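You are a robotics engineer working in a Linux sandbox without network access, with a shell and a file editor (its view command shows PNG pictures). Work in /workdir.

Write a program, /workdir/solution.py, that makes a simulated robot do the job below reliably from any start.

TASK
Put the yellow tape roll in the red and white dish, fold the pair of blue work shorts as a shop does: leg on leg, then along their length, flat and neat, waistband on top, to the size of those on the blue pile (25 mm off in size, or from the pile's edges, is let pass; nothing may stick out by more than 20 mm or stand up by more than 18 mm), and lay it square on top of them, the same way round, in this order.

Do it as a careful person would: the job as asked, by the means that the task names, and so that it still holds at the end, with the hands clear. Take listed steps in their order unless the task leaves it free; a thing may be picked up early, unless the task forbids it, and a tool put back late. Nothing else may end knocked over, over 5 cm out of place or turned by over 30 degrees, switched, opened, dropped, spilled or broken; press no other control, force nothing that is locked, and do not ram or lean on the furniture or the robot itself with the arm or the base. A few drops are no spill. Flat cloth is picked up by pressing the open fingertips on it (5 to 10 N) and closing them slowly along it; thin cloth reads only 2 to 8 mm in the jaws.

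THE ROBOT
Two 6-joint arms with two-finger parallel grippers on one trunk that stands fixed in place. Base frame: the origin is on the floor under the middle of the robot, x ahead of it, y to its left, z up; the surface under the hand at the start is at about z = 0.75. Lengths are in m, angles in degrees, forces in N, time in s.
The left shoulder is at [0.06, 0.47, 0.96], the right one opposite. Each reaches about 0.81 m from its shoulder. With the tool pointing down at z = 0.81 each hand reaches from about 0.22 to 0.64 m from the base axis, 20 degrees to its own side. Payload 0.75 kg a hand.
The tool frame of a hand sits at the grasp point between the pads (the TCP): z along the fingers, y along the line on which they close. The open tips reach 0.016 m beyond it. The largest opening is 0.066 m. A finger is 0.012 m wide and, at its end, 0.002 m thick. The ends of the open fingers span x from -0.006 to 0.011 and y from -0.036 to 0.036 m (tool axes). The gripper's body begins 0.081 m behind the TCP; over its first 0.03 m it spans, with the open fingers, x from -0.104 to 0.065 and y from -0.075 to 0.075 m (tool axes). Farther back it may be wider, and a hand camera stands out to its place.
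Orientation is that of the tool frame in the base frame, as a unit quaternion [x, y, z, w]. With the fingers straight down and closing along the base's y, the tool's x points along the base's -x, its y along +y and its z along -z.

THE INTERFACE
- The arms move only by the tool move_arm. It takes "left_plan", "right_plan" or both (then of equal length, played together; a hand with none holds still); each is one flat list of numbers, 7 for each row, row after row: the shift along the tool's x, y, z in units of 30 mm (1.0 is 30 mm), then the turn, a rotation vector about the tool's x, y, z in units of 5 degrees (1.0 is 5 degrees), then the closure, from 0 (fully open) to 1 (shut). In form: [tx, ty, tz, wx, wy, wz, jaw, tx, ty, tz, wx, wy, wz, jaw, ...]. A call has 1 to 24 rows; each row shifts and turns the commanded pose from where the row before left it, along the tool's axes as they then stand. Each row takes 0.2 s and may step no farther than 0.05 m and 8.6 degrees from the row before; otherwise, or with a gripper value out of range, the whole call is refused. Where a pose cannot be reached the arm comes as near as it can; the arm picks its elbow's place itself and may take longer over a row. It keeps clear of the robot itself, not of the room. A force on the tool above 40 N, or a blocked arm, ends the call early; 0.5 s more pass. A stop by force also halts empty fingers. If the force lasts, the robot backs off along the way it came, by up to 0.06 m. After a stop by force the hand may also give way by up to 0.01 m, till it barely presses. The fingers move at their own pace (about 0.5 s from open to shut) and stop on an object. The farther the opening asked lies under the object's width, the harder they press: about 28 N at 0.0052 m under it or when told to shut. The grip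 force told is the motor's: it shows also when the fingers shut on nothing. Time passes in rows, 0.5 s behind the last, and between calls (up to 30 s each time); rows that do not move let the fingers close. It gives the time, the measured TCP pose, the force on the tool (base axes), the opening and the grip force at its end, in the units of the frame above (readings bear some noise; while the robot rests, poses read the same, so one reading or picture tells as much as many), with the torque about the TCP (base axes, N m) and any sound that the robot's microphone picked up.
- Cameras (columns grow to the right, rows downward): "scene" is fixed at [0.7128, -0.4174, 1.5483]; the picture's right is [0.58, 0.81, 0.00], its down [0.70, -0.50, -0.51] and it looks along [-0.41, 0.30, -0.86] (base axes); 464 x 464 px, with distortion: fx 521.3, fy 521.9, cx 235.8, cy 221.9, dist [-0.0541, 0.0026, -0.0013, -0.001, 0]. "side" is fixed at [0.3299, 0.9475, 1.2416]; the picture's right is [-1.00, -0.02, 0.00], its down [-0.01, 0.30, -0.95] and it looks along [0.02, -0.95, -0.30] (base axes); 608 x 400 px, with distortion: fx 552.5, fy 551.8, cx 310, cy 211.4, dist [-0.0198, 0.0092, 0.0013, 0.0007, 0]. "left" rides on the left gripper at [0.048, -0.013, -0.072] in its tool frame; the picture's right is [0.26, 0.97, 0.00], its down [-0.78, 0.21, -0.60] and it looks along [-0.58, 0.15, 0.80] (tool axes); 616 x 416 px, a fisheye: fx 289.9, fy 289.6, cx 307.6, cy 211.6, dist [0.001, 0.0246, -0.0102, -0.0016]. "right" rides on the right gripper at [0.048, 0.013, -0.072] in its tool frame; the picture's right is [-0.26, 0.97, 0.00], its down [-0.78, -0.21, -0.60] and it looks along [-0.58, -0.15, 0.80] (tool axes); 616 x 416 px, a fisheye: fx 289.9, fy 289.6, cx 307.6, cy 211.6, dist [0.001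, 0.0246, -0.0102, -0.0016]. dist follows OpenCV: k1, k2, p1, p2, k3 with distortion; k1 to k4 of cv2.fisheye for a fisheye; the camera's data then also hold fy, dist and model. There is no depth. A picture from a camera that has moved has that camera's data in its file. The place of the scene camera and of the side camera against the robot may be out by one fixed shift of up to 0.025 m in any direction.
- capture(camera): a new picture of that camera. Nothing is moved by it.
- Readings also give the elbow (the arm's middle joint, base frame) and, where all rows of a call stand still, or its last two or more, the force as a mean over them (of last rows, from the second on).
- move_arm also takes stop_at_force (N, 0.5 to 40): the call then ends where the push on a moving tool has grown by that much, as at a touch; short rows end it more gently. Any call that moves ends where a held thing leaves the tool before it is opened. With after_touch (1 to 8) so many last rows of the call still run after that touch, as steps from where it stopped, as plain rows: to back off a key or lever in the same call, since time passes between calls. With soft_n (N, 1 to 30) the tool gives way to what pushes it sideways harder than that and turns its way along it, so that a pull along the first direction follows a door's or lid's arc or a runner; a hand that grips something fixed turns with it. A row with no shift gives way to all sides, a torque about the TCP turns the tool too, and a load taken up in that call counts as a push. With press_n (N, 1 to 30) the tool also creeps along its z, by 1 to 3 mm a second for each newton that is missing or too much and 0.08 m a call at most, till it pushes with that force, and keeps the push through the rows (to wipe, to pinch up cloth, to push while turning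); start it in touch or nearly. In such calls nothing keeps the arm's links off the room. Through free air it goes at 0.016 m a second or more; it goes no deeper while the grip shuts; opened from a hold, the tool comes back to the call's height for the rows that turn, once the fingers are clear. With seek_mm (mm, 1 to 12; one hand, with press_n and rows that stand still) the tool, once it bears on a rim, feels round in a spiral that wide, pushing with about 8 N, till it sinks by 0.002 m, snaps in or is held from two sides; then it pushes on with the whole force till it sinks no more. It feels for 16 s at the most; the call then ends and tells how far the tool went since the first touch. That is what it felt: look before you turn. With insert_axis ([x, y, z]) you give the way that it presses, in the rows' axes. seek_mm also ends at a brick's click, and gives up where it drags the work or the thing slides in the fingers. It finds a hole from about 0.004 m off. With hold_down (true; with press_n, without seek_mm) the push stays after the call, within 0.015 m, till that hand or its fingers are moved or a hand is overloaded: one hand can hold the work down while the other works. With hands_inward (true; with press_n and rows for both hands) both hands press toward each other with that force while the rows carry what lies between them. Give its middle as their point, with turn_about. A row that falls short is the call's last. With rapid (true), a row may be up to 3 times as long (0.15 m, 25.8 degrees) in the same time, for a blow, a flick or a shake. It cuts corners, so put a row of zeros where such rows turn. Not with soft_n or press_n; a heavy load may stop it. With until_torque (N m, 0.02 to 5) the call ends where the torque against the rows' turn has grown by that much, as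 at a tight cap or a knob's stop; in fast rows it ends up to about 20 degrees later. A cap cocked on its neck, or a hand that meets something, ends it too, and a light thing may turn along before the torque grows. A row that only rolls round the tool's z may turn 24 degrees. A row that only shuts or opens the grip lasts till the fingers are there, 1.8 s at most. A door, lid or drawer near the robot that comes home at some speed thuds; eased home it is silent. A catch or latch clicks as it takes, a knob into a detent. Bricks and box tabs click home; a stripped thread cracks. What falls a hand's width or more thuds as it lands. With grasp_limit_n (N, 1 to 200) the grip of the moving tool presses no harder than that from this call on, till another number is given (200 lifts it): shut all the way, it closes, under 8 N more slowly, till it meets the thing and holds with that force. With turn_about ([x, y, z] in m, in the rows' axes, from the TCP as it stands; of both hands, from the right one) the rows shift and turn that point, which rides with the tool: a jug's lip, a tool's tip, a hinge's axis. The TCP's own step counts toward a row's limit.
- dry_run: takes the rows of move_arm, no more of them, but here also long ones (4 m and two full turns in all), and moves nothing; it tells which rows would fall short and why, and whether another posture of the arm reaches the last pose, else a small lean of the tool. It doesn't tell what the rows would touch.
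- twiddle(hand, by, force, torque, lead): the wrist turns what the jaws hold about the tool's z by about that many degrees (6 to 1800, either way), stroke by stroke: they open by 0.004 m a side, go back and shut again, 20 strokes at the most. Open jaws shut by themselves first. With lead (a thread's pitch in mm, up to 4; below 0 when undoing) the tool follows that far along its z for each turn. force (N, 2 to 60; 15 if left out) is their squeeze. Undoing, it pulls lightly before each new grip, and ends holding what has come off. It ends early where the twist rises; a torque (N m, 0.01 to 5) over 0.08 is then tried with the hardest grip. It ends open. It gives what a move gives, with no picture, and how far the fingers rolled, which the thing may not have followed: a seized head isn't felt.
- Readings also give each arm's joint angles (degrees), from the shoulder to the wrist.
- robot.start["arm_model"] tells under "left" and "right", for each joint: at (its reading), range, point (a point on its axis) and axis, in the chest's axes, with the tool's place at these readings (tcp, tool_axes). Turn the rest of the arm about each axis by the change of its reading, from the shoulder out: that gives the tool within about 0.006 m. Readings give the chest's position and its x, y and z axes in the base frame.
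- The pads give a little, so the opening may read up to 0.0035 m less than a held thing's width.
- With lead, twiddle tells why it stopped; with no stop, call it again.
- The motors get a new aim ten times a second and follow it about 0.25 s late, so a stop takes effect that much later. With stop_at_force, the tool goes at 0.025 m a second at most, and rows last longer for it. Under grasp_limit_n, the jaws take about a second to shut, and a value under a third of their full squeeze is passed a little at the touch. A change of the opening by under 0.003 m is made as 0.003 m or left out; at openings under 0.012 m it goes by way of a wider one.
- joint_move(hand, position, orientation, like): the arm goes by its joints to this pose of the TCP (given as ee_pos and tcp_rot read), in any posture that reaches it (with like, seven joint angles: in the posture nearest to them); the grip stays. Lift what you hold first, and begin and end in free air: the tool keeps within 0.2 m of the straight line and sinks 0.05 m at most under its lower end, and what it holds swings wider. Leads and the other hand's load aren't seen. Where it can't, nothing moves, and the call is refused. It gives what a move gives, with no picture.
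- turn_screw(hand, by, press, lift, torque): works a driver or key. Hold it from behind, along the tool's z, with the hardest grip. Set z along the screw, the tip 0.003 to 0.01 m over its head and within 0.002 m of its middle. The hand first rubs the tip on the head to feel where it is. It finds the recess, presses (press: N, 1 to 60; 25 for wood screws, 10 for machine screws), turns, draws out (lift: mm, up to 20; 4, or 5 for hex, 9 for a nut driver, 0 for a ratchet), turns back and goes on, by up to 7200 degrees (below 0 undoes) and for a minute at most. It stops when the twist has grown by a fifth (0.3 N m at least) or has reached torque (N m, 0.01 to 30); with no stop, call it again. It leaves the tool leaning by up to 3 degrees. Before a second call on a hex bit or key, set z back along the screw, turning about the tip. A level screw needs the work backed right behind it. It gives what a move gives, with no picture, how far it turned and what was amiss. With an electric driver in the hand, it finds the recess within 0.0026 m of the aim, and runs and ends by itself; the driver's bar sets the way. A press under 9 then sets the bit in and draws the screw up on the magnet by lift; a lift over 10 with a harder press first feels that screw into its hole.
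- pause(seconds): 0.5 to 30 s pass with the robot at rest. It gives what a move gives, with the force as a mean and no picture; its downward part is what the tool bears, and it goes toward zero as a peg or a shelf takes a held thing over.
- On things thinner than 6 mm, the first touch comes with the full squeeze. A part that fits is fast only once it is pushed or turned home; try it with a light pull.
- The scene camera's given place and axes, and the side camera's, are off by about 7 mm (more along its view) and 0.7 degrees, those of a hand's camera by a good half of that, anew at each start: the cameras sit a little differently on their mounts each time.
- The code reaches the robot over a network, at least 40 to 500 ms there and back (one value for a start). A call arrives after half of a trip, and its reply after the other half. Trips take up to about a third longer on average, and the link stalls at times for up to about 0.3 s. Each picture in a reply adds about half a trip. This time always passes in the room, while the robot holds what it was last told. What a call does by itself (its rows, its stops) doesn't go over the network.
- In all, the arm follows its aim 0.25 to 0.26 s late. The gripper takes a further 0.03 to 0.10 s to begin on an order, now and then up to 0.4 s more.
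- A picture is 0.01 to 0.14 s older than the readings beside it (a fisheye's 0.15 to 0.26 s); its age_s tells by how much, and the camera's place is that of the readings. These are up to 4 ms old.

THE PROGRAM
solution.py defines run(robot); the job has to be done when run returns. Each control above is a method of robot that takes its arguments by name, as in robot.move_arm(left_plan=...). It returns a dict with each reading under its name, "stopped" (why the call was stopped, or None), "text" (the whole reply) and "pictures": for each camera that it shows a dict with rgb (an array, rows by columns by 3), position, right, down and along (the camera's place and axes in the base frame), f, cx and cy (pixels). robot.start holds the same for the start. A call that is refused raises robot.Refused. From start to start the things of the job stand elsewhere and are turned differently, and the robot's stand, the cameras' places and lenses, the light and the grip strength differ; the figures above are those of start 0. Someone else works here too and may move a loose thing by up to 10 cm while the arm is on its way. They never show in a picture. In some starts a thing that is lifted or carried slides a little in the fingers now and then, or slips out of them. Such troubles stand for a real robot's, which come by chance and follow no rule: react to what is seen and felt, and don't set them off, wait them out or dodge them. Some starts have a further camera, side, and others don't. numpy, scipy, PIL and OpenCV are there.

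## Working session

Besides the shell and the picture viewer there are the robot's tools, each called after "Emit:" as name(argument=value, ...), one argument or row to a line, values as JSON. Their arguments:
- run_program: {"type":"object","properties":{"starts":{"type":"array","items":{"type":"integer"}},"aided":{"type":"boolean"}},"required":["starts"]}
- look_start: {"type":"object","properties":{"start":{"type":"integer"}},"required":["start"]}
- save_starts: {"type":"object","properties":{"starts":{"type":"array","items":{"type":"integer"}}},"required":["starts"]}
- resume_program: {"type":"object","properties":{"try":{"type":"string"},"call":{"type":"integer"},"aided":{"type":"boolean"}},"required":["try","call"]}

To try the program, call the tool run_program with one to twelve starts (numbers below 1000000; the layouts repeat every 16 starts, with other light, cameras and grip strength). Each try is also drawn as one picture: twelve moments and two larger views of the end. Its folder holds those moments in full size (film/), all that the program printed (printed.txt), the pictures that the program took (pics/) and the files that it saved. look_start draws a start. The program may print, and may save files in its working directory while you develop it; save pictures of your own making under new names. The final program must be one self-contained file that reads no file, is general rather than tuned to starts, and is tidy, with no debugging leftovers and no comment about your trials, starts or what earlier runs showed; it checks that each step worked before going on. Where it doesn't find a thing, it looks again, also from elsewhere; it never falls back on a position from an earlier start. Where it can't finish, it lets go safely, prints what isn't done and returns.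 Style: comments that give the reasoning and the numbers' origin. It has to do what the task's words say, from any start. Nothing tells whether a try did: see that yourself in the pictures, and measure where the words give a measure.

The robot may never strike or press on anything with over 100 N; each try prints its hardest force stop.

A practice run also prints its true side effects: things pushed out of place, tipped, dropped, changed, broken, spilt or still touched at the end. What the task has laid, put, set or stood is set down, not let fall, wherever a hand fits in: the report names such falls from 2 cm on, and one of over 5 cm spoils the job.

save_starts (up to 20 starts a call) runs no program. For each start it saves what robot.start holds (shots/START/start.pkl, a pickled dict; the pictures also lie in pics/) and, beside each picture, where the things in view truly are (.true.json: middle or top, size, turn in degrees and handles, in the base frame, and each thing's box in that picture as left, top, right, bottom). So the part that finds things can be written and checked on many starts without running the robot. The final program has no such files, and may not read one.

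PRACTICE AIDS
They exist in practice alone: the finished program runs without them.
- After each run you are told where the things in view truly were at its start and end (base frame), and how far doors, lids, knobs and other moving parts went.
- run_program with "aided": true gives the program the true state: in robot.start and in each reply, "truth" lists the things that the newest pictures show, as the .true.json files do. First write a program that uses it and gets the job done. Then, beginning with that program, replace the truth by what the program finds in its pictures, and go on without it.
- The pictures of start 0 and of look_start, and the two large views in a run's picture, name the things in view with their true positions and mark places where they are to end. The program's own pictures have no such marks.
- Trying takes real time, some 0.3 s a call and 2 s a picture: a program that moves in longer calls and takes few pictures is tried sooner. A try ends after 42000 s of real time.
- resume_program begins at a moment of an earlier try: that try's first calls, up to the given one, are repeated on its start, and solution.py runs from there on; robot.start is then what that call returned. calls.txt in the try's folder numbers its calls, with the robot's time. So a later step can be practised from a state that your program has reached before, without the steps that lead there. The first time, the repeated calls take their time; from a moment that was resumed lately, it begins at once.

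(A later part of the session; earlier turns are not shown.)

```bash
cd /workdir; cat src/c_arms.py; cat src/g_run.py; cat dev/hook.py dev/g5.py dev/g6.py dev/build.sh
```

```text
# ---------------------------------------------------------------- the arms

STICKING = np.radians(0.9)   # friction keeps the shoulder this far behind its aim
STICKING_TORQUE = 2.4        # N m, which is what that much lag presses with
CLOTH_GRIP = 24              # N; asked for by force, since thin cloth leaves the jaws no way to go


def turn_between(start, end):
    """The rotation vector, in the first tool's axes, that leads to the second."""
    return Rotation.from_matrix(start.T @ end).as_rotvec()


def upper_arm_angle(hand, position, axes):
    wrist = position - WRIST * axes[:, 2] - SHOULDER[hand]
    distance = np.linalg.norm(wrist)
    return np.degrees(np.arcsin(wrist[2] / distance) + np.arccos(min(distance / 0.606, 1)))


def shoulder_lag(hand, position):
    """How far the TCP would rise if the shoulder rose by its lag."""
    offset = position - SHOULDER[hand]
    return STICKING * np.cross(xyz(unit(heading_of(offset) - 90)), offset)


class Arms:
    """Takes the hands to poses (position, axes) and takes pictures.

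    A hand truly stands turned by several degrees from its reading, enough to lift one open finger
    8 mm off the table. Fits to the shorts measure that twist; all poses given here allow for it.
    """

    def __init__(self, robot):
        self.robot = robot
        self.reading = robot.start
        self.aim = {hand: self.told(hand) for hand in HANDS}
        self.lead = dict.fromkeys(HANDS, 0.0)   # how many shoulder lags the command lies above the aim
        self.opening = dict.fromkeys(HANDS, OPEN)
        self.twists = {hand: [(SHOULDER[hand], np.zeros(3), np.radians([4.0, 4.0, 4.0]))] for hand in HANDS}
        self.mounts = {hand: [] for hand in HANDS}
        self.scene_error = (np.zeros(6), np.r_[np.radians([0.8] * 3), [0.015] * 3])
        for hand in HANDS:
            if hand in robot.start['pictures']:
                self.hand_view(hand, robot.start['pictures'][hand])

    def told(self, hand):
        return (np.array(self.reading[hand + '_ee_pos']),
                Rotation.from_quat(self.reading[hand + '_tcp_rot']).as_matrix())

    def twist(self, hand, position):
        """The twist expected at a place and its doubt; it drifts by some 4 degrees a metre."""
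        weights = np.array([1 / (doubt ** 2 + np.radians(4 * np.linalg.norm(position - place)) ** 2)
                            for place, _, doubt in self.twists[hand]])
        twist = (weights * [twist for _, twist, _ in self.twists[hand]]).sum(0) / weights.sum(0)
        return twist, np.hypot(weights.max(0) ** -0.5, np.radians(0.5))

    def pose(self, hand):
        position, axes = self.told(hand)
        return position, rotation(self.twist(hand, position)[0]) @ axes

    def place(self, hand):
        return self.told(hand)[0]

    def width(self, hand):
        return self.reading[hand + '_gripper_width']

    def holds(self, hand, least=0.0008):
        """Free fingers read under 0.3 N, and fingers shut on nothing no width."""
        return self.width(hand) > least and self.reading[hand + '_grip_force'] > 0.8

    def hand_view(self, hand, picture):
        pose, mounts = self.told(hand), self.mounts[hand]
        twist, doubt = self.twist(hand, pose[0])
        view = View(hand, picture, np.r_[twist, 0, 0, 0], np.r_[doubt, [0.003] * 3], pose, self.width(hand))
        if self.width(hand) > 0.06 and len(mounts) < 3:
            mount = mount_error(view, pose, self.width(hand))
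            mounts.extend([] if mount is None else [mount])
        if mounts:
            view.told += pose[1] @ np.median(mounts, 0)
        return view

    def look(self, camera):
        picture = self.robot.capture(camera=camera)['pictures'][camera]
        return self.hand_view(camera, picture) if camera in HANDS else View(camera, picture, *self.scene_error)

    def learn(self, view):
        """Keep what a fit has shown about a camera."""
        if view.camera in HANDS:
            self.twists[view.camera].append((view.pivot, view.error[:3], view.doubt[:3]))
        else:
            self.scene_error = (view.error, np.hypot(view.doubt, np.r_[np.radians([0.1] * 3), [0.001] * 3]))

    def correct_aim(self, hand, share, turn_share=0.0):
        """Count the next rows from a share of the way to where the hand is, to make up for what it lacks."""
        (position, axes), (told, told_axes) = self.aim[hand], self.told(hand)
        self.aim[hand] = (position + share * (told - position),
                          axes @ rotation(turn_share * turn_between(axes, told_axes)))

    def send(self, rows, **options):
        """Play the rows. If a stop or a row out of reach ends that early, give that row's index."""
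        for first in range(0, len(next(iter(rows.values()))), 24):
            plans = {hand + '_plan': np.ravel(own[first:first + 24]).tolist() for hand, own in rows.items()}
            self.reading = self.robot.move_arm(**plans, **options)
            ending = self.reading['stopped'] or next((text for name, text in self.reading.items() if 'out of reach' in name), '')
            for hand in rows:
                if ending:
                    self.aim[hand] = self.told(hand)
                if self.reading['stopped']:   # the robot counts on from where it stopped
                    self.lead[hand] = 0.0
                elif 'press_n' in options:    # its command has crept on under the surface
                    self.correct_aim(hand, UP)
                    lever = np.linalg.norm((self.place(hand) - SHOULDER[hand])[:2])
                    self.lead[hand] = -1 - options['press_n'] * lever / STICKING_TORQUE
            if ending:
                row = re.search(r'row (\d+)', ending)
                return first + (int(row.group(1)) - 1 if row else 0)
        return None

    def step_to(self, hand, position, axes, pressing):
        """Move the aim to a pose; give the shift, the turn and the axes that the command starts from."""
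        axes = rotation(-self.twist(hand, position)[0]) @ axes
        start, start_axes = self.aim[hand]
        shift = position - start
        if pressing:
            shift[2] = 0
        else:
            rise = upper_arm_angle(hand, position, axes) - upper_arm_angle(hand, start, start_axes)
            lead = np.clip(np.clip(self.lead[hand], -1, 1) + rise / 0.4, -1, 1)
            shift += lead * shoulder_lag(hand, position) - self.lead[hand] * shoulder_lag(hand, start)
            self.lead[hand] = lead
        self.aim[hand] = (position, axes)
        return shift, turn_between(start_axes, axes), start_axes

    def by_way_of(self, stage):
        """The stage, after one halfway to it if a wrist would swing out of reach in between."""
        halfway = {hand: ((self.aim[hand][0] + position) / 2, axes @ rotation(turn_between(axes, self.aim[hand][1]) / 2))
                   for hand, (position, axes) in stage.items()}
        if all(in_reach(hand, *pose, REACH + 0.008) for hand, pose in halfway.items()):
            return [stage]
        return [{hand: reaching(hand, *pose) for hand, pose in halfway.items()}, stage]

    def rows_to(self, stage, speed, pressing):
        steps = {hand: self.step_to(hand, *pose, pressing) for hand, pose in stage.items()}
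        # A row takes 0.2 s and may turn by 8.6 degrees; its units are 30 mm and 5 degrees.
        count = int(np.ceil(max(max(np.linalg.norm(shift) / (0.2 * speed), np.degrees(np.linalg.norm(turn)) / 8.4, 1)
                                for shift, turn, _ in steps.values())))
        return [{hand: [*shift / count @ axes @ rotation(turn * row / count) / 0.03,
                        *np.degrees(turn) / count / 5, 1 - self.opening[hand] / OPEN]
                 for hand, (shift, turn, axes) in steps.items()} for row in range(count)]

    def move(self, ways, speed=0.24, openings=None, touching=False, **options):
        """Take hands through their lists of poses, in step. It ends early at a force, or if a grip is lost."""
        self.opening.update(openings or {})
        pressing = 'press_n' in options
        stages = [{hand: way[min(index, len(way) - 1)] for hand, way in ways.items()}
                  for index in range(max(map(len, ways.values())))]
        for attempt in range(1, 5):
            rows = [(index, row) for index, stage in enumerate(stages) for part in self.by_way_of(stage)
                    for row in self.rows_to(part, speed, pressing)]
            last = self.send({hand: [row[hand] for _, row in rows] for hand in ways}, **options)
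            if last is None:
                break
            stopped = self.reading['stopped']
            if stopped and not ('held thing' in stopped and all(self.holds(hand) for hand in ways if not self.opening[hand])):
                return
            if last == len(rows) - 1:
                return
            stages = stages[rows[last + 1][0]:]
            if not stopped and len(stages) > 1:   # a pose on the way may lean farther
                stages[0] = {hand: reaching(hand, *pose, reach=REACH - 0.01 * attempt) for hand, pose in stages[0].items()}
        if not (touching or pressing):
            for hand in ways:
                self.correct_aim(hand, 0.6, 0.15)

    def settle(self, poses, within=0.004):
        """Make up for what the hands still lack of these poses."""
        for _ in range(2):
            off = [hand for hand in poses if np.linalg.norm(self.place(hand) - poses[hand][0]) > within]
            if not off:
                return
            for hand in off:
                self.correct_aim(hand, 1.0)
            self.move({hand: [poses[hand]] for hand in off})

    def grip(self, openings, rows=1, **options):
        """Change the openings in so many even steps, with the hands at rest."""
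        plans = {hand: [[0] * 6 + [1 - step / OPEN] for step in np.linspace(self.opening[hand], opening, rows + 1)[1:]]
                 for hand, opening in openings.items()}
        self.opening.update(openings)
        return self.send(plans, **options)

    def shut(self, hands, rows=1, **options):
        """Shut the fingers; a call can end before they are there."""
        for _ in range(3):
            if self.grip(dict.fromkeys(hands, 0.0), rows, **options) is None and max(map(self.width, hands)) < 0.02:
                return
            rows = 1

    def touch(self, poses, force, **options):
        """Come straight down on these poses and creep on till the fingertips bear with that force."""
        self.settle({hand: raised(pose, 0.016) for hand, pose in poses.items()}, 0.005)
        self.move({hand: [pose] for hand, pose in poses.items()}, speed=0.12, touching=True)
        for _ in range(5):
            before = {hand: self.place(hand)[2] for hand in poses}
            self.grip({hand: self.opening[hand] for hand in poses}, 4, press_n=force, **options)
            # A joint that sticks in mid-air stands still too, so the height has to be right as well.
            if all(before[hand] - 0.004 < self.place(hand)[2] < poses[hand][0][2] + 0.009 for hand in poses):
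                return

    def approach(self, poses, opening):
        self.move({hand: [raised(pose, 0.06), raised(pose, 0.016)] for hand, pose in poses.items()},
                  openings=dict.fromkeys(poses, opening))

    def pinch(self, poses, opening, force, rows):
        """Gather flat cloth into a ridge under each of these poses."""
        self.approach(poses, opening)
        self.touch(poses, force)
        self.shut(poses, rows, press_n=force)
        self.shut(poses, grasp_limit_n=CLOTH_GRIP)

    def lift(self, hands, height):
        self.move({hand: [reaching(hand, *raised(self.pose(hand), height))] for hand in hands}, speed=0.16)

# ---------------------------------------------------------------- the job

def let_go(arms):
    """Set down whatever is held and take the hands clear."""
    for hand in HANDS:
        if arms.holds(hand):
            low = reaching(hand, xyz(arms.place(hand), TAPE_GRIP + TIP), arms.pose(hand)[1])
            arms.move({hand: [low]}, touching=True, stop_at_force=15)
            arms.grip({hand: 0.033})
    for hand in HANDS:
        arms.lift([hand], max(0.0, 0.95 - arms.place(hand)[2]))


def run(robot):
    arms = Arms(robot)
    to_do = ['putting the tape roll in the dish', 'folding the shorts leg on leg',
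             'folding them along their length', 'laying them square on the pile']
    try:
        survey(arms, PILE_VIEW[0], (0.38, -0.36, 1.1))
        put_tape_in_dish(arms)
        to_do.pop(0)
        shorts = fold_leg_on_leg(arms, survey(arms, (0.4, 0.22, 1.1), (0.4, -0.22, 1.1)))
        pile = find_pile(arms)
        strip = find_strip(arms, shorts)
        to_do.pop(0)
        fold_along_length(arms, strip)
        to_do.pop(0)
        lay_on_pile(arms, pile)
    except (Failed, robot.Refused) as trouble:
        print(f'Not done: {"; ".join(to_do)}. Reason: {trouble}.')
        let_go(arms)
    else:
        print('The tape roll is in the dish and the shorts lie folded on the pile.')

# ================================================================ practice only
import pickle as _pickle, inspect as _inspect, time as _time, traceback as _tb
np.set_printoptions(precision=3, suppress=True, linewidth=200)
_LOG = []; _T = {}; _T0 = _time.time(); _ARMS = []
def dbg(*a):
    with open('dbg.txt', 'a') as f: print(*a, file=f)
_LOW = ('send', 'move', 'settle', 'grip', 'shut', 'press', 'look', 'move_arm', 'capture', 'pause', '_where', 'wrapped', '<listcomp>', '<dictcomp>', '<genexpr>', 'snap')
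def _where():
    f = _inspect.currentframe(); names = []
    while f is not None and f.f_code.co_name in _LOW: names.append(f.f_code.co_name); f = f.f_back
    return '%s:%d' % (f.f_code.co_name, f.f_lineno), names[-1]
class _Proxy:
    def __init__(s, robot): s.r = robot; s.start = robot.start; s.Refused = robot.Refused; s.last = robot.start; s.n = 0; s.tag = None; s.note(robot.start)
    def note(s, r):
        for o in r.get('truth', []):
            if o['name'].startswith('folded') and o['centre'][2] < 0.766: continue
            _T[o['name']] = o
    def move_arm(s, **kw):
        r = s.last = s.r.move_arm(**kw); s.n += 1; w, how = _where()
        opts = {k: v for k, v in kw.items() if not k.endswith('_plan')}
        _LOG.append(('move ' + w, {k: v for k, v in r.items() if k != 'text'}, opts))
        for h in HANDS:
            if h + '_plan' in kw:
                p = np.array(r[h + '_ee_pos']); d = np.round((p - _ARMS[-1].aim[h][0]) * 1000).astype(int) if _ARMS else ''
                dbg('%3d t=%.1f(%d) %s %s %s n=%d p=%s d=%s F=%s w=%.4f g=%.0f %s %s' % (s.n, r['t'], _time.time() - _T0, w, how, h[0].upper(), len(kw[h + '_plan']) // 7, p, d, np.round(r[h + '_contact_force']).astype(int), r[h + '_gripper_width'], r[h + '_grip_force'], ' '.join('%s=%s' % (k, np.round(v, 2)) for k, v in opts.items()), ('STOP ' + str(r['stopped'])[:70]) if r['stopped'] else ' '.join('SHORT %s %s' % (k[:5], v) for k, v in r.items() if 'out of reach' in k)))
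        return r
    def pause(s, **kw): s.n += 1; s.last = s.r.pause(**kw); return s.last
    def capture(s, camera):
        r = s.r.capture(camera=camera); s.n += 1; s.note(r); tag = s.tag or _where()[0]
        r = dict(r, state={k: v for k, v in s.last.items() if k not in ('pictures', 'text')})
        if _ARMS: r['twist'] = _ARMS[-1].twist(camera, _ARMS[-1].place(camera)) if camera in HANDS else _ARMS[-1].scene_error
        _LOG.append(('cap %s %s' % (camera, tag), r))
        o = [o for o in r.get('truth', []) if o['name'] == 'pair of blue work shorts']
        dbg('%3d cap %s %s' % (s.n, camera, tag), *(('corners', o[0]['own_corners'], 'top', o[0]['top_z'], 'neck', o[0].get('neck'), 'ext', o[0].get('corners')) if o else ()))
        return r
def snap(arms, tag, *cams):
    arms.robot.tag = tag
    for c in cams:
        try: arms.robot.capture(camera=c)
        except arms.robot.Refused: pass
    arms.robot.tag = None
_init = Arms.__init__
def _new_init(self, robot): _init(self, robot); _ARMS.append(self)
Arms.__init__ = _new_init
_fit = fit_shape
def fit_shape(views, shape, guess, *a, **k):
    f, seen = _fit(views, shape, guess, *a, **k)
    name = ([n for n, v in globals().items() if v is shape] + ['?'])[0]
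    dbg('    fit', name, 'guess', guess.origin, '%.1f' % guess.angle, '->', f.origin, '%.1f' % f.angle, 'seen %.2f' % seen, *['%s w=%s dp=%s' % (v.camera, np.round(np.degrees(v.error[:3]), 1), np.round(v.error[3:] * 1000)) for v in views])
    return f, seen
def _finder(fn, name):
    def wrapped(view, *a, **k):
        p = fn(view, *a, **k); t = _T.get(name)
        dbg('    find', name, view.camera, p, '' if p is None or t is None else 'err %s' % np.round((p - t['centre'][:2]) * 1000))
        return p
    return wrapped
find_tape = _finder(find_tape, 'yellow tape roll'); find_dish = _finder(find_dish, 'red and white dish')
_TAPES = [(0.468,-0.373),(0.492,-0.317),(0.426,-0.334),(0.533,-0.314),(0.529,-0.353),(0.545,-0.309),(0.515,-0.305),(0.46,-0.39),(0.447,-0.381),(0.459,-0.309),(0.472,-0.365),(0.499,-0.321),(0.495,-0.333),(0.482,-0.406),(0.553,-0.302),(0.499,-0.348)]
def _layout():
    o = _T.get('yellow tape roll')
    return 0 if o is None else int(np.argmin([np.hypot(o['centre'][0] - x, o['centre'][1] - y) for x, y in _TAPES]))
def _wrap_run(body):
    def run(robot):
        p = _Proxy(robot)
        try: body(p)
        except Exception: dbg(_tb.format_exc()); print(_tb.format_exc()[-300:])
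        finally: _pickle.dump(_LOG, open('log.pkl', 'wb'))
    return run

def _after(name, tag, *cams):
    fn = globals()[name]
    def wrapped(arms, *a, **k):
        r = fn(arms, *a, **k); dbg('==', name, *([r] if isinstance(r, np.ndarray) else [r.origin, r.angle] if isinstance(r, Frame) else [])); snap(arms, tag, *cams); return r
    globals()[name] = wrapped
_after('lay_flap', 'released', 'left')
_after('follow_pile', 'followed')
_after('find_grip', 'grip')
_after('draw_onto_pile', 'placed', 'right')
_after('pat', 'pat', 'right')
_run = run
def _body(robot):
    try: _run(robot)
    finally: dbg('mounts', {h: np.round(np.array(m) * 1000, 1).tolist() for h, m in _ARMS[-1].mounts.items()})
run = _wrap_run(_body)

def _after(name, tag, *cams):
    fn = globals()[name]
    def wrapped(arms, *a, **k):
        r = fn(arms, *a, **k); dbg('==', name, *([r] if isinstance(r, np.ndarray) else [r.origin, r.angle] if isinstance(r, Frame) else [])); snap(arms, tag, *cams); return r
    globals()[name] = wrapped
_after('lay_flap', 'released', 'left')
_after('follow_pile', 'followed')
_after('draw_onto_pile', 'placed', 'right')
_after('pat', 'pat', 'right')

_after('pinch_fold', 'pinched', 'scene')
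_after('find_grip', 'grip')
_pinch = Arms.pinch; _first = [True]
def _skip(self, *a):
    if _first[0]: return
    snap(self, 'spread', 'right', 'scene'); _pinch(self, *a)
_lift = Arms.lift
def _skip_lift(self, *a):
    if _first[0]: _first[0] = False; return
    _lift(self, *a)
Arms.pinch = _skip; Arms.lift = _skip_lift
def _body(robot):
    robot.start = dict(robot.start, pictures={})
    arms = Arms(robot)
    arms.twists = {'left': [(np.array([0.3561, 0.1942, 1.0435]),np.array([0.06064, 0.00744, 0.0062]),np.array([0.01132, 0.01417, 0.01674])),(np.array([0.3082, 0.6143, 0.8357]),np.array([0.04646, 0.02168, 0.01056]),np.array([0.02351, 0.02666, 0.02564]))], 'right': [(np.array([0.3484, -0.2007, 1.0553]),np.array([-0.08982, -0.05433, 0.01877]),np.array([0.01114, 0.01368, 0.01657]))]}
    arms.scene_error = (np.array([-0.00689, 0.00401, -0.00847, -0.00217, -0.01277, 0.00693]), np.array([0.00594, 0.00652, 0.00461, 0.00579, 0.00521, 0.00323]))
    arms.mounts = {'left': [np.array([-2.3, -2.2, -0.9]) / 1000] * 3, 'right': [np.array([-3.1, 1.9, 0.9]) / 1000] * 3}
    arms.opening = dict.fromkeys(HANDS, 0.0)
    dbg('mounts', {h: np.round(np.array(m) * 1000, 1).tolist() for h, m in arms.mounts.items()})
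    FOLD_GRIPS.update(left=(0.202, -0.04), right=(0.202, -0.25))
    fold_along_length(arms, Frame((0.114, -0.081), 51.8))
    lay_on_pile(arms, Frame((0.258, 0.667), 2.0))
run = _wrap_run(_body)
#!/bin/bash
# build.sh [variant file]: final program, or practice build with the hook and a variant
cd /workdir
for f in src/*.py; do cat $f; echo; done | cat -s > /tmp/_s.py
python - <<P
import re
s=''.join(open(f).read().rstrip('\n')+'\n\n\n' for f in sorted(__import__('glob').glob('src/*.py'))).rstrip('\n')+'\n'
if '$1': s+=open('dev/hook.py').read()+open('$1').read()
open('solution.py','w').write(s)
P
```

```bash
cd /workdir; cat src/d_tape.py src/e_fold.py
```

```text
# ---------------------------------------------------------------- looking round

PILE_VIEW = (np.array([0.38, 0.56, 1.13]), tool(-90))


def survey(arms, left, right):
    """Find the spread shorts from both sides, and by them each camera's error."""
    guess = Frame((0.26, 0), 0)   # anywhere in front of the robot, the hem nearer than the waistband
    for scale in np.array([(1, 1, 1), (1, 0.7, 1), (1, 0.5, 1)]):
        arms.move({'left': [(left * scale, tool(-90))], 'right': [(right * scale, tool(90))]},
                  openings=dict.fromkeys(HANDS, OPEN))
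        views = [arms.look(hand) for hand in HANDS]
        shorts, seen = fit_shape(views, SHORTS, search_shape(views, SHORTS, guess, 0.15, 24), first=0.05)
        if seen > 1.1:   # half of the outline
            break
    else:
        raise Failed('the shorts are not to be seen lying spread out')
    scene = arms.look('scene')
    if fit_shape([scene], SHORTS, shorts, slack=(0.001, 0.1))[1] > 0.6:
        views.append(scene)
    for view in views:
        arms.learn(view)
    return shorts


def find_pile(arms):
    """The pile stands beside the shorts, where only the left hand gets."""
    for aside in ((0, 0, 0), (0.08, 0, 0), (0, -0.12, 0)):
        arms.move({'left': [(PILE_VIEW[0] + aside, PILE_VIEW[1])]}, openings={'left': OPEN})
        views = [arms.look('left')]
        pile, seen = fit_shape(views, PILE, search_shape(views, PILE, Frame((0.28, 0.66), 0), 0.15, 24))
        if seen > 0.45:
            return pile
    raise Failed('the pile is not to be seen')


# ---------------------------------------------------------------- the tape roll

TAPE_GRIP = TABLE + 0.006
TAPE_OPENING = 0.042   # puts one finger in the middle of the hole


def over(place, height):
    """The right hand's pose with its fingertips at that height, astride the far wall of a roll there.

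    The roll is only 4 mm narrower than the open jaws, so it is taken by its wall. The jaws close
    along x, which keeps them off the shorts beside it.
    """
    point = xyz(np.add(place, (np.mean(TAPE_RADII), 0)), height)
    return tips_at(point, reaching('right', point + TIP * UP, tool(90))[1])


def locate(arms, finder, name, near, reach):
    """Look for a thing from here, then with the fixed camera, then from higher up and from aside."""
    place = finder(arms.look('right'), near, reach)
    if place is None:
        place = finder(arms.look('scene'), near, reach)
    for aside in ((0, -0.04), (-0.06, -0.1), (0.08, 0.04)):
        if place is None:
            spot = np.maximum(np.add(near, aside), (0.27, -0.52))
            arms.move({'right': [raised(arms.pose('right'), 0.02), over(spot, 0.97)]})
            place = finder(arms.look('right'), near, max(reach, 0.25))
    if place is None:
        raise Failed(f'the {name} is not to be seen')
    return place


def holds_tape(arms):
    return 0.008 < arms.width('right') < 0.02   # the wall is 14 mm thick


def pick_tape(arms, tape):
    """Come down on the roll, looking again each time, since it may be moved meanwhile."""
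    hover = TABLE + 0.05
    for height in (hover + 0.05, hover, hover, hover, hover):
        arms.move({'right': [over(tape, height)]}, openings={'right': TAPE_OPENING})
        tape = locate(arms, find_tape, 'tape roll', tape, 0.13)
        if np.linalg.norm(over(tape, hover)[0] - arms.place('right')) < 0.016:
            break
    arms.move({'right': [over(tape, TABLE + 0.032)]})
    arms.settle({'right': over(tape, TABLE + 0.032)}, 0.003)
    grasp = over(tape, TAPE_GRIP)
    arms.move({'right': [grasp]}, touching=True, stop_at_force=15)
    if arms.place('right')[2] > grasp[0][2] + 0.009:   # a finger has come down on the roll
        return False
    arms.shut(['right'])
    return holds_tape(arms)


def set_tape_down(arms, dish):
    """Carry the roll just over the dish's rim and set it on the dish's floor."""
    under_tips = arms.place('right')[2] - TIP - TABLE
    height = DISH_RIM + 0.013 + under_tips
    arms.move({'right': [raised(arms.pose('right'), DISH_RIM + 0.013 - TABLE)]}, speed=0.12)
    for _ in range(4):
        if not holds_tape(arms):
            return
        arms.move({'right': [over(dish, height)]}, speed=0.15)
        dish = locate(arms, find_dish, 'dish', dish, 0.13)
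        if np.linalg.norm(over(dish, height)[0] - arms.place('right')) < 0.025:
            break
    floor = DISH_FLOOR + under_tips
    arms.move({'right': [over(dish, height), over(dish, floor + 0.013)]}, speed=0.12)
    arms.move({'right': [over(dish, floor - 0.002)]}, touching=True, stop_at_force=10)
    arms.grip({'right': 0.026})   # any wider, and the outer finger would push the dish


def put_tape_in_dish(arms):
    middle = np.array([0.42, -0.38])   # of the free part of the table to the right of the shorts
    arms.move({'right': [over(middle - (0.02, 0.04), 1.0)]})
    tape = locate(arms, find_tape, 'tape roll', middle, 0.3)
    dish = locate(arms, find_dish, 'dish', middle, 0.3)
    for _ in range(5):
        if pick_tape(arms, tape):
            set_tape_down(arms, dish)
        arms.move({'right': [raised(arms.pose('right'), 0.06), over(dish + (0.04, -0.03), 0.96)]},
                  openings={'right': max(arms.opening['right'], 0.026)})
        dish = locate(arms, find_dish, 'dish', dish, 0.15)
        tape = locate(arms, find_tape, 'tape roll', dish, 0.35)
        if np.linalg.norm(tape - dish) < DISH_RADIUS - TAPE_RADII[1]:
            return
    raise Failed('the tape roll did not get into the dish')

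# ---------------------------------------------------------------- leg on leg
# The left leg goes onto the right one, which gives the pile's way round. Cloth stays flat where it
# is pulled and rucks where it is pushed, so the shorts are first drawn round by their left side
# till both hands can reach the right side, where that has to be laid.

CLOTH = TABLE + 0.002
HEM_OPENING = 0.046
HEM_FINGER = np.array([0.016, -0.008])   # the outer finger's place in the hem's corner
HEM_CLOSING = -65                        # and the heading from it to the inner finger
SCOOP_LEAN, SCOOP_TOWARD = 52, -57
SCOOP_DEPTH, SCOOP_RETREAT = 0.024, 0.014
NECK_GOAL = np.array([0.41, 0.32])
SWEEP_RISE = 0.008
FACING = {'left': -90, 'right': 90}      # jaws along the seam, turned so that no wrist meets its stop


def holds_cloth(arms, hands, least=0.0008):
    return all(arms.holds(hand, least) for hand in hands)


def check_grips(arms, hands):
    if not holds_cloth(arms, hands):
        raise Failed('the shorts slipped out of the fingers')


def find_corner(arms, hand, shape, guess, viewpoint):
    """Measure a corner from close by with the hand that is to take it."""
    for height in (0.0, 0.05, 0.1):
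        position, axes = viewpoint(guess)
        arms.move({hand: [reaching(hand, position + height * UP, axes)]}, openings={hand: OPEN})
        views = [arms.look(hand)]
        corner, seen = fit_shape(views, shape, search_shape(views, shape, guess, 0.04, 20), first=0.015)
        if seen > 0.6 * shape.lengths.sum():
            return corner
    raise Failed('a corner of the shorts is not to be seen')


def draw_hem_in(arms, shorts):
    """Slide the left hem toward the middle, into the right hand's reach; say where its corner may be."""
    way = [tips_at(shorts.at(u, v, CLOTH), tool(shorts.angle + yaw))
           for u, v, yaw in ((0.049, 0.242, -90), (0.06, 0.13, -80), (0.095, 0.024, -68))]
    arms.approach({'left': way[0]}, 0.053)
    arms.touch({'left': way[0]}, 4)
    arms.move({'left': way[1:]}, speed=0.12, press_n=4)
    arms.move({'left': [raised(way[-1], 0.1)]})
    return Frame(shorts.to_base((0.006, 0.078)), shorts.angle + 33)


def scoop_pose(corner, inside):
    """The hand leaning sideways, its lower fingertip on the table `inside` of the waist's side."""
    toward = corner.angle + SCOOP_TOWARD
    return tips_at(corner.at(-0.026, -inside, TABLE), tool(toward + 90, SCOOP_LEAN, toward), OPEN / 2 + 0.001)


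def take_waist(arms, corner):
    """Slide one finger under the waist's corner; a pinch would leave a lasting crease in the band.

    Gives the place of the grip in the shorts' frame.
    """
    for attempt in range(3):
        corner = find_corner(arms, 'left', WAIST_CORNER, corner, lambda at: raised(scoop_pose(at, -0.03), 0.09))
        depth = SCOOP_DEPTH + 0.006 * attempt
        start, end = scoop_pose(corner, -0.018), scoop_pose(corner, depth)
        push = dict(insert_axis=(-UP @ start[1]).tolist())
        arms.move({'left': [raised(start, 0.016)]})
        arms.touch({'left': start}, 3 + attempt, **push)
        # Friction on the table holds the soft arm back by some 12 mm.
        arms.move({'left': [scoop_pose(corner, depth + 0.012)]}, speed=0.05, press_n=3 + attempt, **push)
        inside = depth + (corner.to_own(end[0][:2]) - corner.to_own(arms.place('left')[:2]))[1]
        # Closing, the lower finger goes forward too and would ruck the band, so the hand gives way.
        back = xyz(-SCOOP_RETREAT * (attempt == 0) * unit(corner.angle + SCOOP_TOWARD))
        arms.move({'left': [(arms.place('left') + back, end[1])]}, openings={'left': 0.0}, touching=True)
        arms.shut(['left'], grasp_limit_n=CLOTH_GRIP)
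        arms.lift(['left'], 0.03)
        if holds_cloth(arms, ['left']):
            return np.array([LENGTH - 0.02, WAIST - inside + 0.004])
        arms.move({'left': [raised(start, 0.03)]}, openings={'left': OPEN})
    raise Failed('the waist would not be picked up')


def hem_pose(corner):
    point = corner.at(*HEM_FINGER + HEM_OPENING / 2 * unit(HEM_CLOSING), CLOTH)
    yaw = corner.angle + HEM_CLOSING + 90
    # It leans only about the line on which the jaws close, so that both fingers bear alike.
    return tips_at(point, reaching('right', point + TIP * UP, tool(yaw), yaw)[1])


def take_hem(arms, corner):
    """Pinch the hem's corner; give the place of the grip in the shorts' frame."""
    for attempt in range(3):
        corner = find_corner(arms, 'right', HEM_CORNER, corner, lambda at: raised(hem_pose(at), 0.1))
        arms.pinch({'right': hem_pose(corner)}, HEM_OPENING, 7 + attempt, 2)
        arms.lift(['right'], 0.03)
        if holds_cloth(arms, ['right']):
            # The leg hangs from where the inner finger came down.
            return (0, HEM) + HEM_FINGER + HEM_OPENING * unit(HEM_CLOSING)
        arms.grip({'right': HEM_OPENING})
    raise Failed('the hem would not be picked up')


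def flap_point(shorts, grip, angle, tautness=1.0, base=0.77):
    """Where a grip on the left half is when that stands at an angle from the table."""
    across, height = tautness * grip[1] * unit(angle)
    return shorts.at(grip[0], across, base + height)


def draw_round(arms, shorts, grips):
    """Lift the left half and draw the waist to the left; the right half swings after it. Give its frame."""
    neck = shorts.to_base((LENGTH, 0))
    hem_yaw = heading_of(-arms.pose('right')[1][:, 0])
    arms.move({'right': [reaching('right', xyz(arms.place('right'), 0.86), tool(hem_yaw))]}, speed=0.16)
    ways = {hand: [] for hand in HANDS}
    for share in (0.1, 0.25, 0.5, 0.75, 1.0):
        step = share * (NECK_GOAL - neck)
        # The right half trails from the neck along a line 29 degrees off the middle seam.
        angle = trailing(shorts.angle + 29, step, 0.42) - 29
        moved = Frame(neck + step - LENGTH * unit(angle), angle)
        toward = angle + SCOOP_TOWARD - 18 * share
        ways['left'].append((flap_point(moved, grips['left'], 32), tool(toward + 90, SCOOP_LEAN + (22 - SCOOP_LEAN) * share, toward)))
        ways['right'].append(reaching('right', flap_point(moved, grips['right'], 60 + 25 * share, 0.95),
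                                      tool(hem_yaw + 15 * share)))
    arms.move(ways, speed=0.16)
    check_grips(arms, HANDS)
    found, seen = fit_shape([arms.look('scene')], LOWER_HALF, moved, slack=(0.03, 5))
    return found if seen > 0.25 else moved


def lay_flap(arms, shorts, grips):
    """Take the left half over the middle seam, a little slack, and lay it on the right one."""
    ways = {hand: [] for hand in HANDS}
    for angle, tautness, base in ((95, 0.9, 0.77), (130, 0.88, 0.77), (160, 0.93, 0.77), (180, 1.01, 0.79)):
        left, right = (flap_point(shorts, grips[hand], angle, tautness, base) for hand in HANDS)
        # The waist's edge has to end up pointing outward, so that hand leans back as far as it can.
        leans = [tool(shorts.angle, lean, shorts.angle + 90) for lean in range(min(25, angle - 90), -1, -1)]
        upright = reaching('left', left, tool(shorts.angle))[1]
        ways['left'].append((left, next((axes for axes in leans if in_reach('left', left, axes)), upright)))
        ways['right'].append(reaching('right', right, tool(shorts.angle - (90 + HEM_CLOSING) * (angle / 90 - 1))))
    arms.move(ways, speed=0.16)
    check_grips(arms, HANDS)
    arms.settle({hand: ways[hand][-1] for hand in HANDS}, 0.007)
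    arms.grip({'left': 0.026, 'right': HEM_OPENING})
    clear = left + xyz(0.045 * unit(shorts.angle - 90), 0.004)
    arms.move({'left': [reaching('left', clear + height * UP, tool(shorts.angle)) for height in (0, 0.07)],
               'right': [raised(ways['right'][-1], height) for height in (0.03, 0.07)]}, speed=0.15)


def stroke_outward(arms, shorts, stations):
    """Brush outward just over the cloth; that unrolls an edge which stayed turned up, and drags nothing."""
    def pose(hand, inside, height):
        u = stations[hand]
        return reaching(hand, shorts.at(u, inside - np.interp(u, *SIDE.T), height), tool(shorts.angle + FACING[hand]))

    starts = {hand: pose(hand, 0.15, CLOTH + TIP + 0.003) for hand in stations}
    arms.approach(starts, 0.04)
    arms.touch(starts, 2)
    heights = {hand: arms.place(hand)[2] + SWEEP_RISE for hand in stations}
    for inside in (0.15, 0.115, 0.075, 0.035, -0.005):
        arms.move({hand: [pose(hand, inside, heights[hand])] for hand in stations}, speed=0.12)
    arms.move({hand: [pose(hand, 0.015, heights[hand] + 0.06)] for hand in stations})


def find_strip(arms, guess):
    for height in (1.05, 1.12):
        arms.move({hand: [reaching(hand, guess.at(u, v, height), tool(guess.angle + FACING[hand]))]
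                   for hand, u, v in (('left', 0.36, -0.03), ('right', 0.04, -0.26))}, openings=dict.fromkeys(HANDS, OPEN))
        views = [arms.look(camera) for camera in HANDS + ('scene',)]
        strip, seen = fit_shape(views, STRIP, search_shape(views, STRIP, guess, 0.06, 10))
        if seen > 0.7:
            return strip
    raise Failed('the legs do not lie on each other')


def fold_leg_on_leg(arms, shorts):
    hem_corner = draw_hem_in(arms, shorts)
    # The slide draws the waist's corner some 20 mm toward the hem.
    grips = {'left': take_waist(arms, Frame(shorts.to_base((LENGTH - 0.02, WAIST)), shorts.angle + 5)),
             'right': take_hem(arms, hem_corner)}
    shorts = draw_round(arms, shorts, grips)
    lay_flap(arms, shorts, grips)
    stroke_outward(arms, shorts, {'left': 0.31, 'right': 0.05})
    arms.move({'left': [PILE_VIEW]}, openings={'left': OPEN})   # out of the other hand's way
    stroke_outward(arms, shorts, {'right': 0.17})
    return shorts


# ---------------------------------------------------------------- along their length
# Both hands pinch the line of the fold and lift it till both ends hang. Laid down backward, the
# legs go under and the waistband lies on top.

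# The grips' u and v. A fold at u = 0.202 leaves the waist half as long as the pile. Its bend takes up
# 3 mm more, and the end that is let go first rolls on by another 9 mm.
FOLD_GRIPS = {'left': (0.205, -0.04), 'right': (0.214, -0.25)}
FOUR_SHEETS = 0.0055              # doubled in the jaws they read 6 mm or more, two of them under 5
LAID = Frame((0.46, 0.31), -48)   # as near to the pile as the right hand can lay it
LAY_DOWN = ((0.27, 1.04), (0.22, 0.99), (0.15, 0.94), (0.025, 0.815), (0.0, 0.795))   # u and z of the grips


def fold_axes(hand, angle):
    """The jaws across the fold. The hands face each other and lean apart, which leaves 40 mm between them."""
    return tool(angle + FACING[hand], 12)


def fold_poses(frame, u, height):
    return {hand: reaching(hand, frame.at(u, v, height), fold_axes(hand, frame.angle)) for hand, (_, v) in FOLD_GRIPS.items()}


def pinch_fold(arms, strip):
    points = {hand: strip.at(*grip, CLOTH + 0.003) for hand, grip in FOLD_GRIPS.items()}
    # A pressing hand creeps away from its shoulder by about 6 mm.
    poses = {hand: tips_at(point + xyz(0.006 * unit(heading_of(SHOULDER[hand] - point))), fold_axes(hand, strip.angle))
             for hand, point in points.items()}
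    for force in (8, 10, 12):
        arms.pinch(poses, OPEN, force, 3)
        arms.lift(poses, 0.03)
        poses = {hand: pose for hand, pose in poses.items() if not holds_cloth(arms, [hand], FOUR_SHEETS)}
        if not poses:
            return
        if force < 12:   # spread the top sheet again, or the next pinch would gather it twice over
            arms.touch(poses, force)
            arms.grip(dict.fromkeys(poses, OPEN), 3, press_n=force)
    check_grips(arms, HANDS)


def check_fold(arms):
    for spot in ((0.42, -0.10, 1.05), (0.34, -0.16, 1.1)):
        arms.move({'right': [reaching('right', spot, tool(90))]}, openings={'right': OPEN})
        views = [arms.look('right'), arms.look('scene')]
        if fit_shape(views, TRAILING_SIDES, search_shape(views, TRAILING_SIDES, LAID, 0.06, 15))[1] > 0.2:
            return
    raise Failed('the second fold did not come to lie flat')


def fold_along_length(arms, strip):
    """Ends with the left hand still holding the corner where the two folds meet."""
    pinch_fold(arms, strip)
    top = LAY_DOWN[0][1]
    lifted, hung = strip.to_base((0.29, 0)), LAID.to_base((LAY_DOWN[0][0], 0))
    arms.move({hand: [pose] for hand, pose in fold_poses(strip, 0.245, 0.92).items()}, speed=0.18)
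    stages = [fold_poses(Frame(lifted + share * (hung - lifted), strip.angle + share * (LAID.angle - strip.angle)), 0, top)
              for share in np.linspace(0, 1, 5)]
    arms.move({hand: [stage[hand] for stage in stages] for hand in HANDS}, speed=0.18)
    stages = [fold_poses(LAID, u, height) for u, height in LAY_DOWN[1:]]
    arms.move({hand: [stage[hand] for stage in stages] for hand in HANDS}, speed=0.16)
    check_grips(arms, HANDS)
    arms.grip({'right': 0.033})
    arms.move({'right': [fold_poses(LAID, u, height)['right'] for u, height in ((-0.01, 0.835), (0.03, 0.93))]})
    check_fold(arms)
```

```bash
cd /workdir; sed -n '/^ 9[5-9] \|^10[0-9] \|^11[0-9] /,+0p' runs/021_start65/dbg.txt | cut -c1-230; grep -n "fit\|==" runs/021_start65/dbg.txt | cut -c1-220; cat tmp/drag.py; cat tmp/tow3.py
```

```text
 95 t=138.3(3400) fold_along_length:1047 grip R n=1 p=[0.279 0.145 0.799] d=[2 2 2] F=[2 4 4] w=0.0335 g=0  
 96 t=140.0(3463) fold_along_length:1048 move R n=5 p=[0.292 0.123 0.923] d=[-3  3 -7] F=[ 0  0 -6] w=0.0335 g=0  
 97 t=142.2(3538) check_fold:1028 move R n=7 p=[ 0.418 -0.098  1.055] d=[-2  2  5] F=[-5 -5 -8] w=0.0660 g=0  
 98 cap right check_fold:1029 corners [[0.33, 0.037, 0.751], [0.37, -0.014, 0.753], [0.473, -0.012, 0.754], [0.46, -0.009, 0.77]] top 0.807 neck [0.613, 0.104, 0.775] ext [[0.614, 0.106, 0.766], [0.457, 0.305, 0.785], [0.235, 0.13
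 99 cap scene check_fold:1029 corners [[0.33, 0.037, 0.751], [0.37, -0.014, 0.753], [0.473, -0.012, 0.754], [0.46, -0.009, 0.77]] top 0.807 neck [0.613, 0.104, 0.775] ext [[0.614, 0.106, 0.766], [0.457, 0.305, 0.785], [0.235, 0.13
100 t=144.1(3615) find_grip:1073 move L n=2 p=[0.435 0.278 0.801] d=[1 0 1] F=[ 9 -6 -4] w=0.0062 g=20  
101 cap left find_grip:1074 corners [[0.329, 0.039, 0.751], [0.369, -0.011, 0.753], [0.472, -0.01, 0.754], [0.459, -0.007, 0.77]] top 0.81 neck [0.615, 0.103, 0.771] ext [[0.616, 0.106, 0.763], [0.462, 0.306, 0.774], [0.236, 0.142
102 t=148.0(3779) draw_onto_pile:1119 move L n=14 p=[0.555 0.433 0.851] d=[-4 -4 -4] F=[-13  -1  -1] w=0.0062 g=20  
103 t=151.6(3946) draw_onto_pile:1119 move L n=14 p=[0.307 0.614 0.833] d=[ 7 -2  0] F=[ 8  2 -3] w=0.0062 g=20  
104 cap left follow_pile:1103 corners [[0.443, 0.348, 0.751], [0.481, 0.376, 0.754], [0.541, 0.454, 0.754], [0.533, 0.445, 0.775]] top 0.843 neck [0.554, 0.635, 0.78] ext [[0.554, 0.635, 0.78], [0.3, 0.65, 0.817], [0.271, 0.384, 0
105 t=153.1(4019) draw_onto_pile:1123 move L n=2 p=[0.282 0.629 0.822] d=[ 3 -1  0] F=[ 7  2 -3] w=0.0062 g=20  
106 t=154.1(4066) draw_onto_pile:1124 settle L n=1 p=[0.28  0.631 0.822] d=[0 1 0] F=[ 7  3 -4] w=0.0062 g=20  
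107 t=155.6(4128) draw_onto_pile:1125 grip L n=1 p=[0.278 0.631 0.823] d=[-1  1  1] F=[ 6  2 -4] w=0.0332 g=0  
108 t=156.7(4163) draw_onto_pile:1126 move L n=2 p=[0.273 0.631 0.885] d=[-6  1 -2] F=[-1  1 -6] w=0.0332 g=0  
109 cap right placed corners [[0.438, 0.368, 0.766], [0.471, 0.397, 0.77], [0.526, 0.479, 0.766], [0.516, 0.47, 0.78]] top 0.816 neck [0.528, 0.662, 0.784] ext [[0.471, 0.397, 0.77], [0.526, 0.664, 0.776], [0.255, 0.668, 0.804], [
110 t=160.1(4188) pat:1134 move L n=11 p=[0.283 0.622 0.864] d=[0 2 1] F=[0 2 5] w=0.0601 g=0  
111 t=161.8(4220) pat:1135 move L n=5 p=[0.286 0.622 0.805] d=[3 2 2] F=[ 0  0 14] w=0.0601 g=0  
112 t=163.0(4272) pat:1136 grip L n=2 p=[0.286 0.621 0.805] d=[3 2 2] F=[-1  2 13] w=0.0601 g=0  
113 t=164.1(4309) pat:1137 move L n=2 p=[0.281 0.618 0.86 ] d=[-3 -2 -3] F=[ 0  0 -4] w=0.0601 g=0  
114 cap right pat corners [[0.438, 0.368, 0.766], [0.471, 0.397, 0.77], [0.526, 0.479, 0.766], [0.516, 0.47, 0.78]] top 0.814 neck [0.528, 0.662, 0.784] ext [[0.471, 0.397, 0.77], [0.526, 0.664, 0.776], [0.252, 0.669, 0.796], [0.2
115 t=165.9(4316) pat:1134 move L n=1 p=[0.28  0.623 0.864] d=[ 0 -2  1] F=[-1 -2 -5] w=0.0264 g=0  
116 t=167.8(4338) pat:1135 move L n=6 p=[0.282 0.627 0.805] d=[3 2 2] F=[ 0  0 12] w=0.0264 g=0  
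117 t=168.9(4388) pat:1136 grip L n=2 p=[0.282 0.627 0.805] d=[2 2 2] F=[ 0 -1 12] w=0.0264 g=0  
118 t=170.1(4424) pat:1137 move L n=2 p=[0.279 0.625 0.86 ] d=[ 0  0 -3] F=[ 0 -1 -6] w=0.0264 g=0  
119 cap right pat corners [[0.438, 0.368, 0.766], [0.471, 0.397, 0.77], [0.526, 0.479, 0.766], [0.516, 0.47, 0.78]] top 0.814 neck [0.528, 0.662, 0.784] ext [[0.471, 0.397, 0.77], [0.526, 0.665, 0.776], [0.251, 0.67, 0.796], [0.25
5:    fit SHORTS guess [ 0.261 -0.005] -6.0 -> [0.225 0.013] -0.3 seen 1.96 left w=[ 2.9  0.7 -3. ] dp=[0. 1. 0.] right w=[ 3.9 -1.2  4.7] dp=[ 0. -2.  0.]
7:    fit SHORTS guess [0.225 0.013] -0.3 -> [0.225 0.013] -0.3 seen 1.55 scene w=[-0.5  0.3  0.2] dp=[  5. -15.  -1.]
38:    fit SHORTS guess [0.231 0.005] 6.0 -> [0.225 0.013] 0.4 seen 1.83 left w=[ 2.4 -2.1 -2.3] dp=[ 1. -1. -2.] right w=[4.3 0.1 5.6] dp=[-1.  1. -1.]
40:    fit SHORTS guess [0.225 0.013] 0.4 -> [0.225 0.013] 0.4 seen 1.54 scene w=[-0.3  0.5  0.5] dp=[  6. -14.  -1.]
48:    fit WAIST_CORNER guess [0.69  0.227] 15.4 -> [0.692 0.225] 12.8 seen 0.20 left w=[ 2.3 -1.3 -2.4] dp=[-0.  0.  0.]
58:    fit HEM_CORNER guess [0.231 0.107] 33.4 -> [0.229 0.106] 33.5 seen 0.12 right w=[ 3.7 -0.3  4.8] dp=[ 0.  0. -0.]
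69:    fit LOWER_HALF guess [ 0.131 -0.071] 54.5 -> [ 0.113 -0.081] 50.8 seen 0.67 scene w=[-0.3  0.5  0.5] dp=[  7. -14.  -2.]
77:== lay_flap
111:    fit PILE guess [0.25 0.66] 0.0 -> [0.259 0.67 ] -0.4 seen 0.82 left w=[ 2.7 -0.  -2.9] dp=[-0. -0.  3.]
117:    fit STRIP guess [ 0.113 -0.081] 50.8 -> [ 0.115 -0.088] 51.4 seen 1.36 left w=[ 2.4 -1.9 -1.4] dp=[0. 2. 4.] right w=[4.2 0.1 4.9] dp=[-1. -1.  2.] scene w=[-0.4  0.5  0.6] dp=[  8. -16.   0.]
145:    fit TRAILING_SIDES guess [0.46  0.334] -48.0 -> [0.458 0.329] -50.5 seen 0.49 right w=[ 4.7 -0.6  5.2] dp=[1. 1. 1.] scene w=[-0.5  0.7  0.5] dp=[  5. -17.   1.]
148:    fit SEAM guess [0.46 0.31] -48.0 -> [0.461 0.311] -47.6 seen 0.08 left w=[ 2.5 -1.1 -2.4] dp=[-0. -0. -0.]
149:== find_grip [ 0.021 -0.04 ]
153:    fit PILE_CORNER guess [0.309 0.681] -1.4 -> [0.309 0.681] -1.4 seen 0.03 left w=[ 2.6 -0.3 -2.6] dp=[-0. -0. -0.]
154:== follow_pile [0.259 0.67 ] -0.37348223077342196
159:== draw_onto_pile [0.259 0.67 ] -0.37348223077342196
165:== pat
171:== pat
177:== pat
183:== pat
189:== pat
195:== pat
199:    fit HEAP guess [0.259 0.67 ] -0.4 -> [0.248 0.666] -1.7 seen 0.34 left w=[ 2.9 -0.5 -2.8] dp=[1. 0. 0.]
import sys; sys.path.insert(0,'dev')
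from off import *
for run in map(int,sys.argv[1:]):
  for s in starts(run):
    try: L=log(run,s)
    except Exception: continue
    P=[o for o in truths(L,'folded pair of blue work shorts') if o['centre'][2]>0.765]
    if not P: continue
    c0=np.array(P[0]['centre']); out=[]; last=None
    for e in L:
        for o in e[1].get('truth',[]):
            if o['name'].startswith('folded') and o['centre'][2]>0.765 and e[0].startswith('cap'):
                t=e[0].split()[2].split(':')[0]; d=int(round(1000*np.linalg.norm(np.array(o['centre'])-c0)))
                if t in('tow','follow_pile','placed','side'):
                    x='%s %d'%(t,d)
                    if t=='tow': x+='@%d'%(1000*np.linalg.norm(np.array(e[1]['state']['left_ee_pos'][:2])-(c0[:2]+turned([-0.118,0.12],P[0]['yaw']+90))))
                    if x!=last: out.append(x)
                    last=x
    d=1000*np.linalg.norm(np.array(P[-1]['centre'])-c0)
    if d>3: print(run,s,'pile %.3f %.3f %d'%(c0[0],c0[1],P[0]['yaw']+90),out,'end %d'%d)
import sys,re; sys.path.insert(0,'dev')
from off import *
run=int(sys.argv[1]); mm=lambda a:np.round(np.array(a)*1000).astype(int).tolist()
NOM=np.array([(0.004,-0.004),(0.004,-0.285),(0.276,-0.006),(0.278,-0.197),(0.198,-0.317)])
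def rigid(A,B):
    a=A-A.mean(0);b=B-B.mean(0); ang=np.degrees(np.arctan2((a[:,0]*b[:,1]-a[:,1]*b[:,0]).sum(),(a*b).sum())); return ang,B.mean(0)-A.mean(0),turned(b,-ang)-a
fr=lambda o:Frame(np.array(o['centre'][:2])+turned([-0.139,0.1585],o['yaw']+90),o['yaw']+90)
def marks(o,p):
    E=p.to_own(np.array(o['corners'])[:,:2]); C=p.to_own(np.array(o['own_corners']+[o['neck']])[:,:2])
    near=lambda q:E[np.linalg.norm(E-q,axis=1).argmin()]
    return np.array([near(NOM[0]),near(NOM[1]),C[4],C[2],C[1]])
if __name__=='__main__':
  for s in starts(run):
    L=log(run,s); P=[o for o in truths(L,'folded pair of blue work shorts') if o['centre'][2]>0.77]; p=fr(P[0])
    moved=[]
    for e in L:
        for o in e[1].get('truth',[]):
            if o['name'].startswith('folded') and o['centre'][2]>0.77 and 'right' in e[0]: moved.append(int(round(1000*np.linalg.norm(np.array(o['centre'])-P[0]['centre']))))
    S={e[0].split()[2]:o for e in L if e[0].startswith('cap') for o in e[1].get('truth',[]) if o['name'].startswith('pair')}
    if 'placed' not in S: print(s,'-'); continue
    a,c,res=rigid(NOM,marks(list(S.values())[-1],p)); a0,c0,_=rigid(NOM,marks(S['placed'],p))
    rel=[e for e in L if e[0].startswith('move draw_onto_pile') and e[1]['left_gripper_width']>0.02][0][1]['left_ee_pos']
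    print(s,'pile %.3f %.3f %2.0f'%(*P[0]['centre'][:2],p.angle),'angle %.1f (%.1f)'%(a,a0),'centre',mm(c),mm(c0),'tcp',mm(p.to_own(rel[:2])),'res',str(mm(res)).replace(', ',','),'moved',moved[-11:-4] if max(moved)>1 else '')
```

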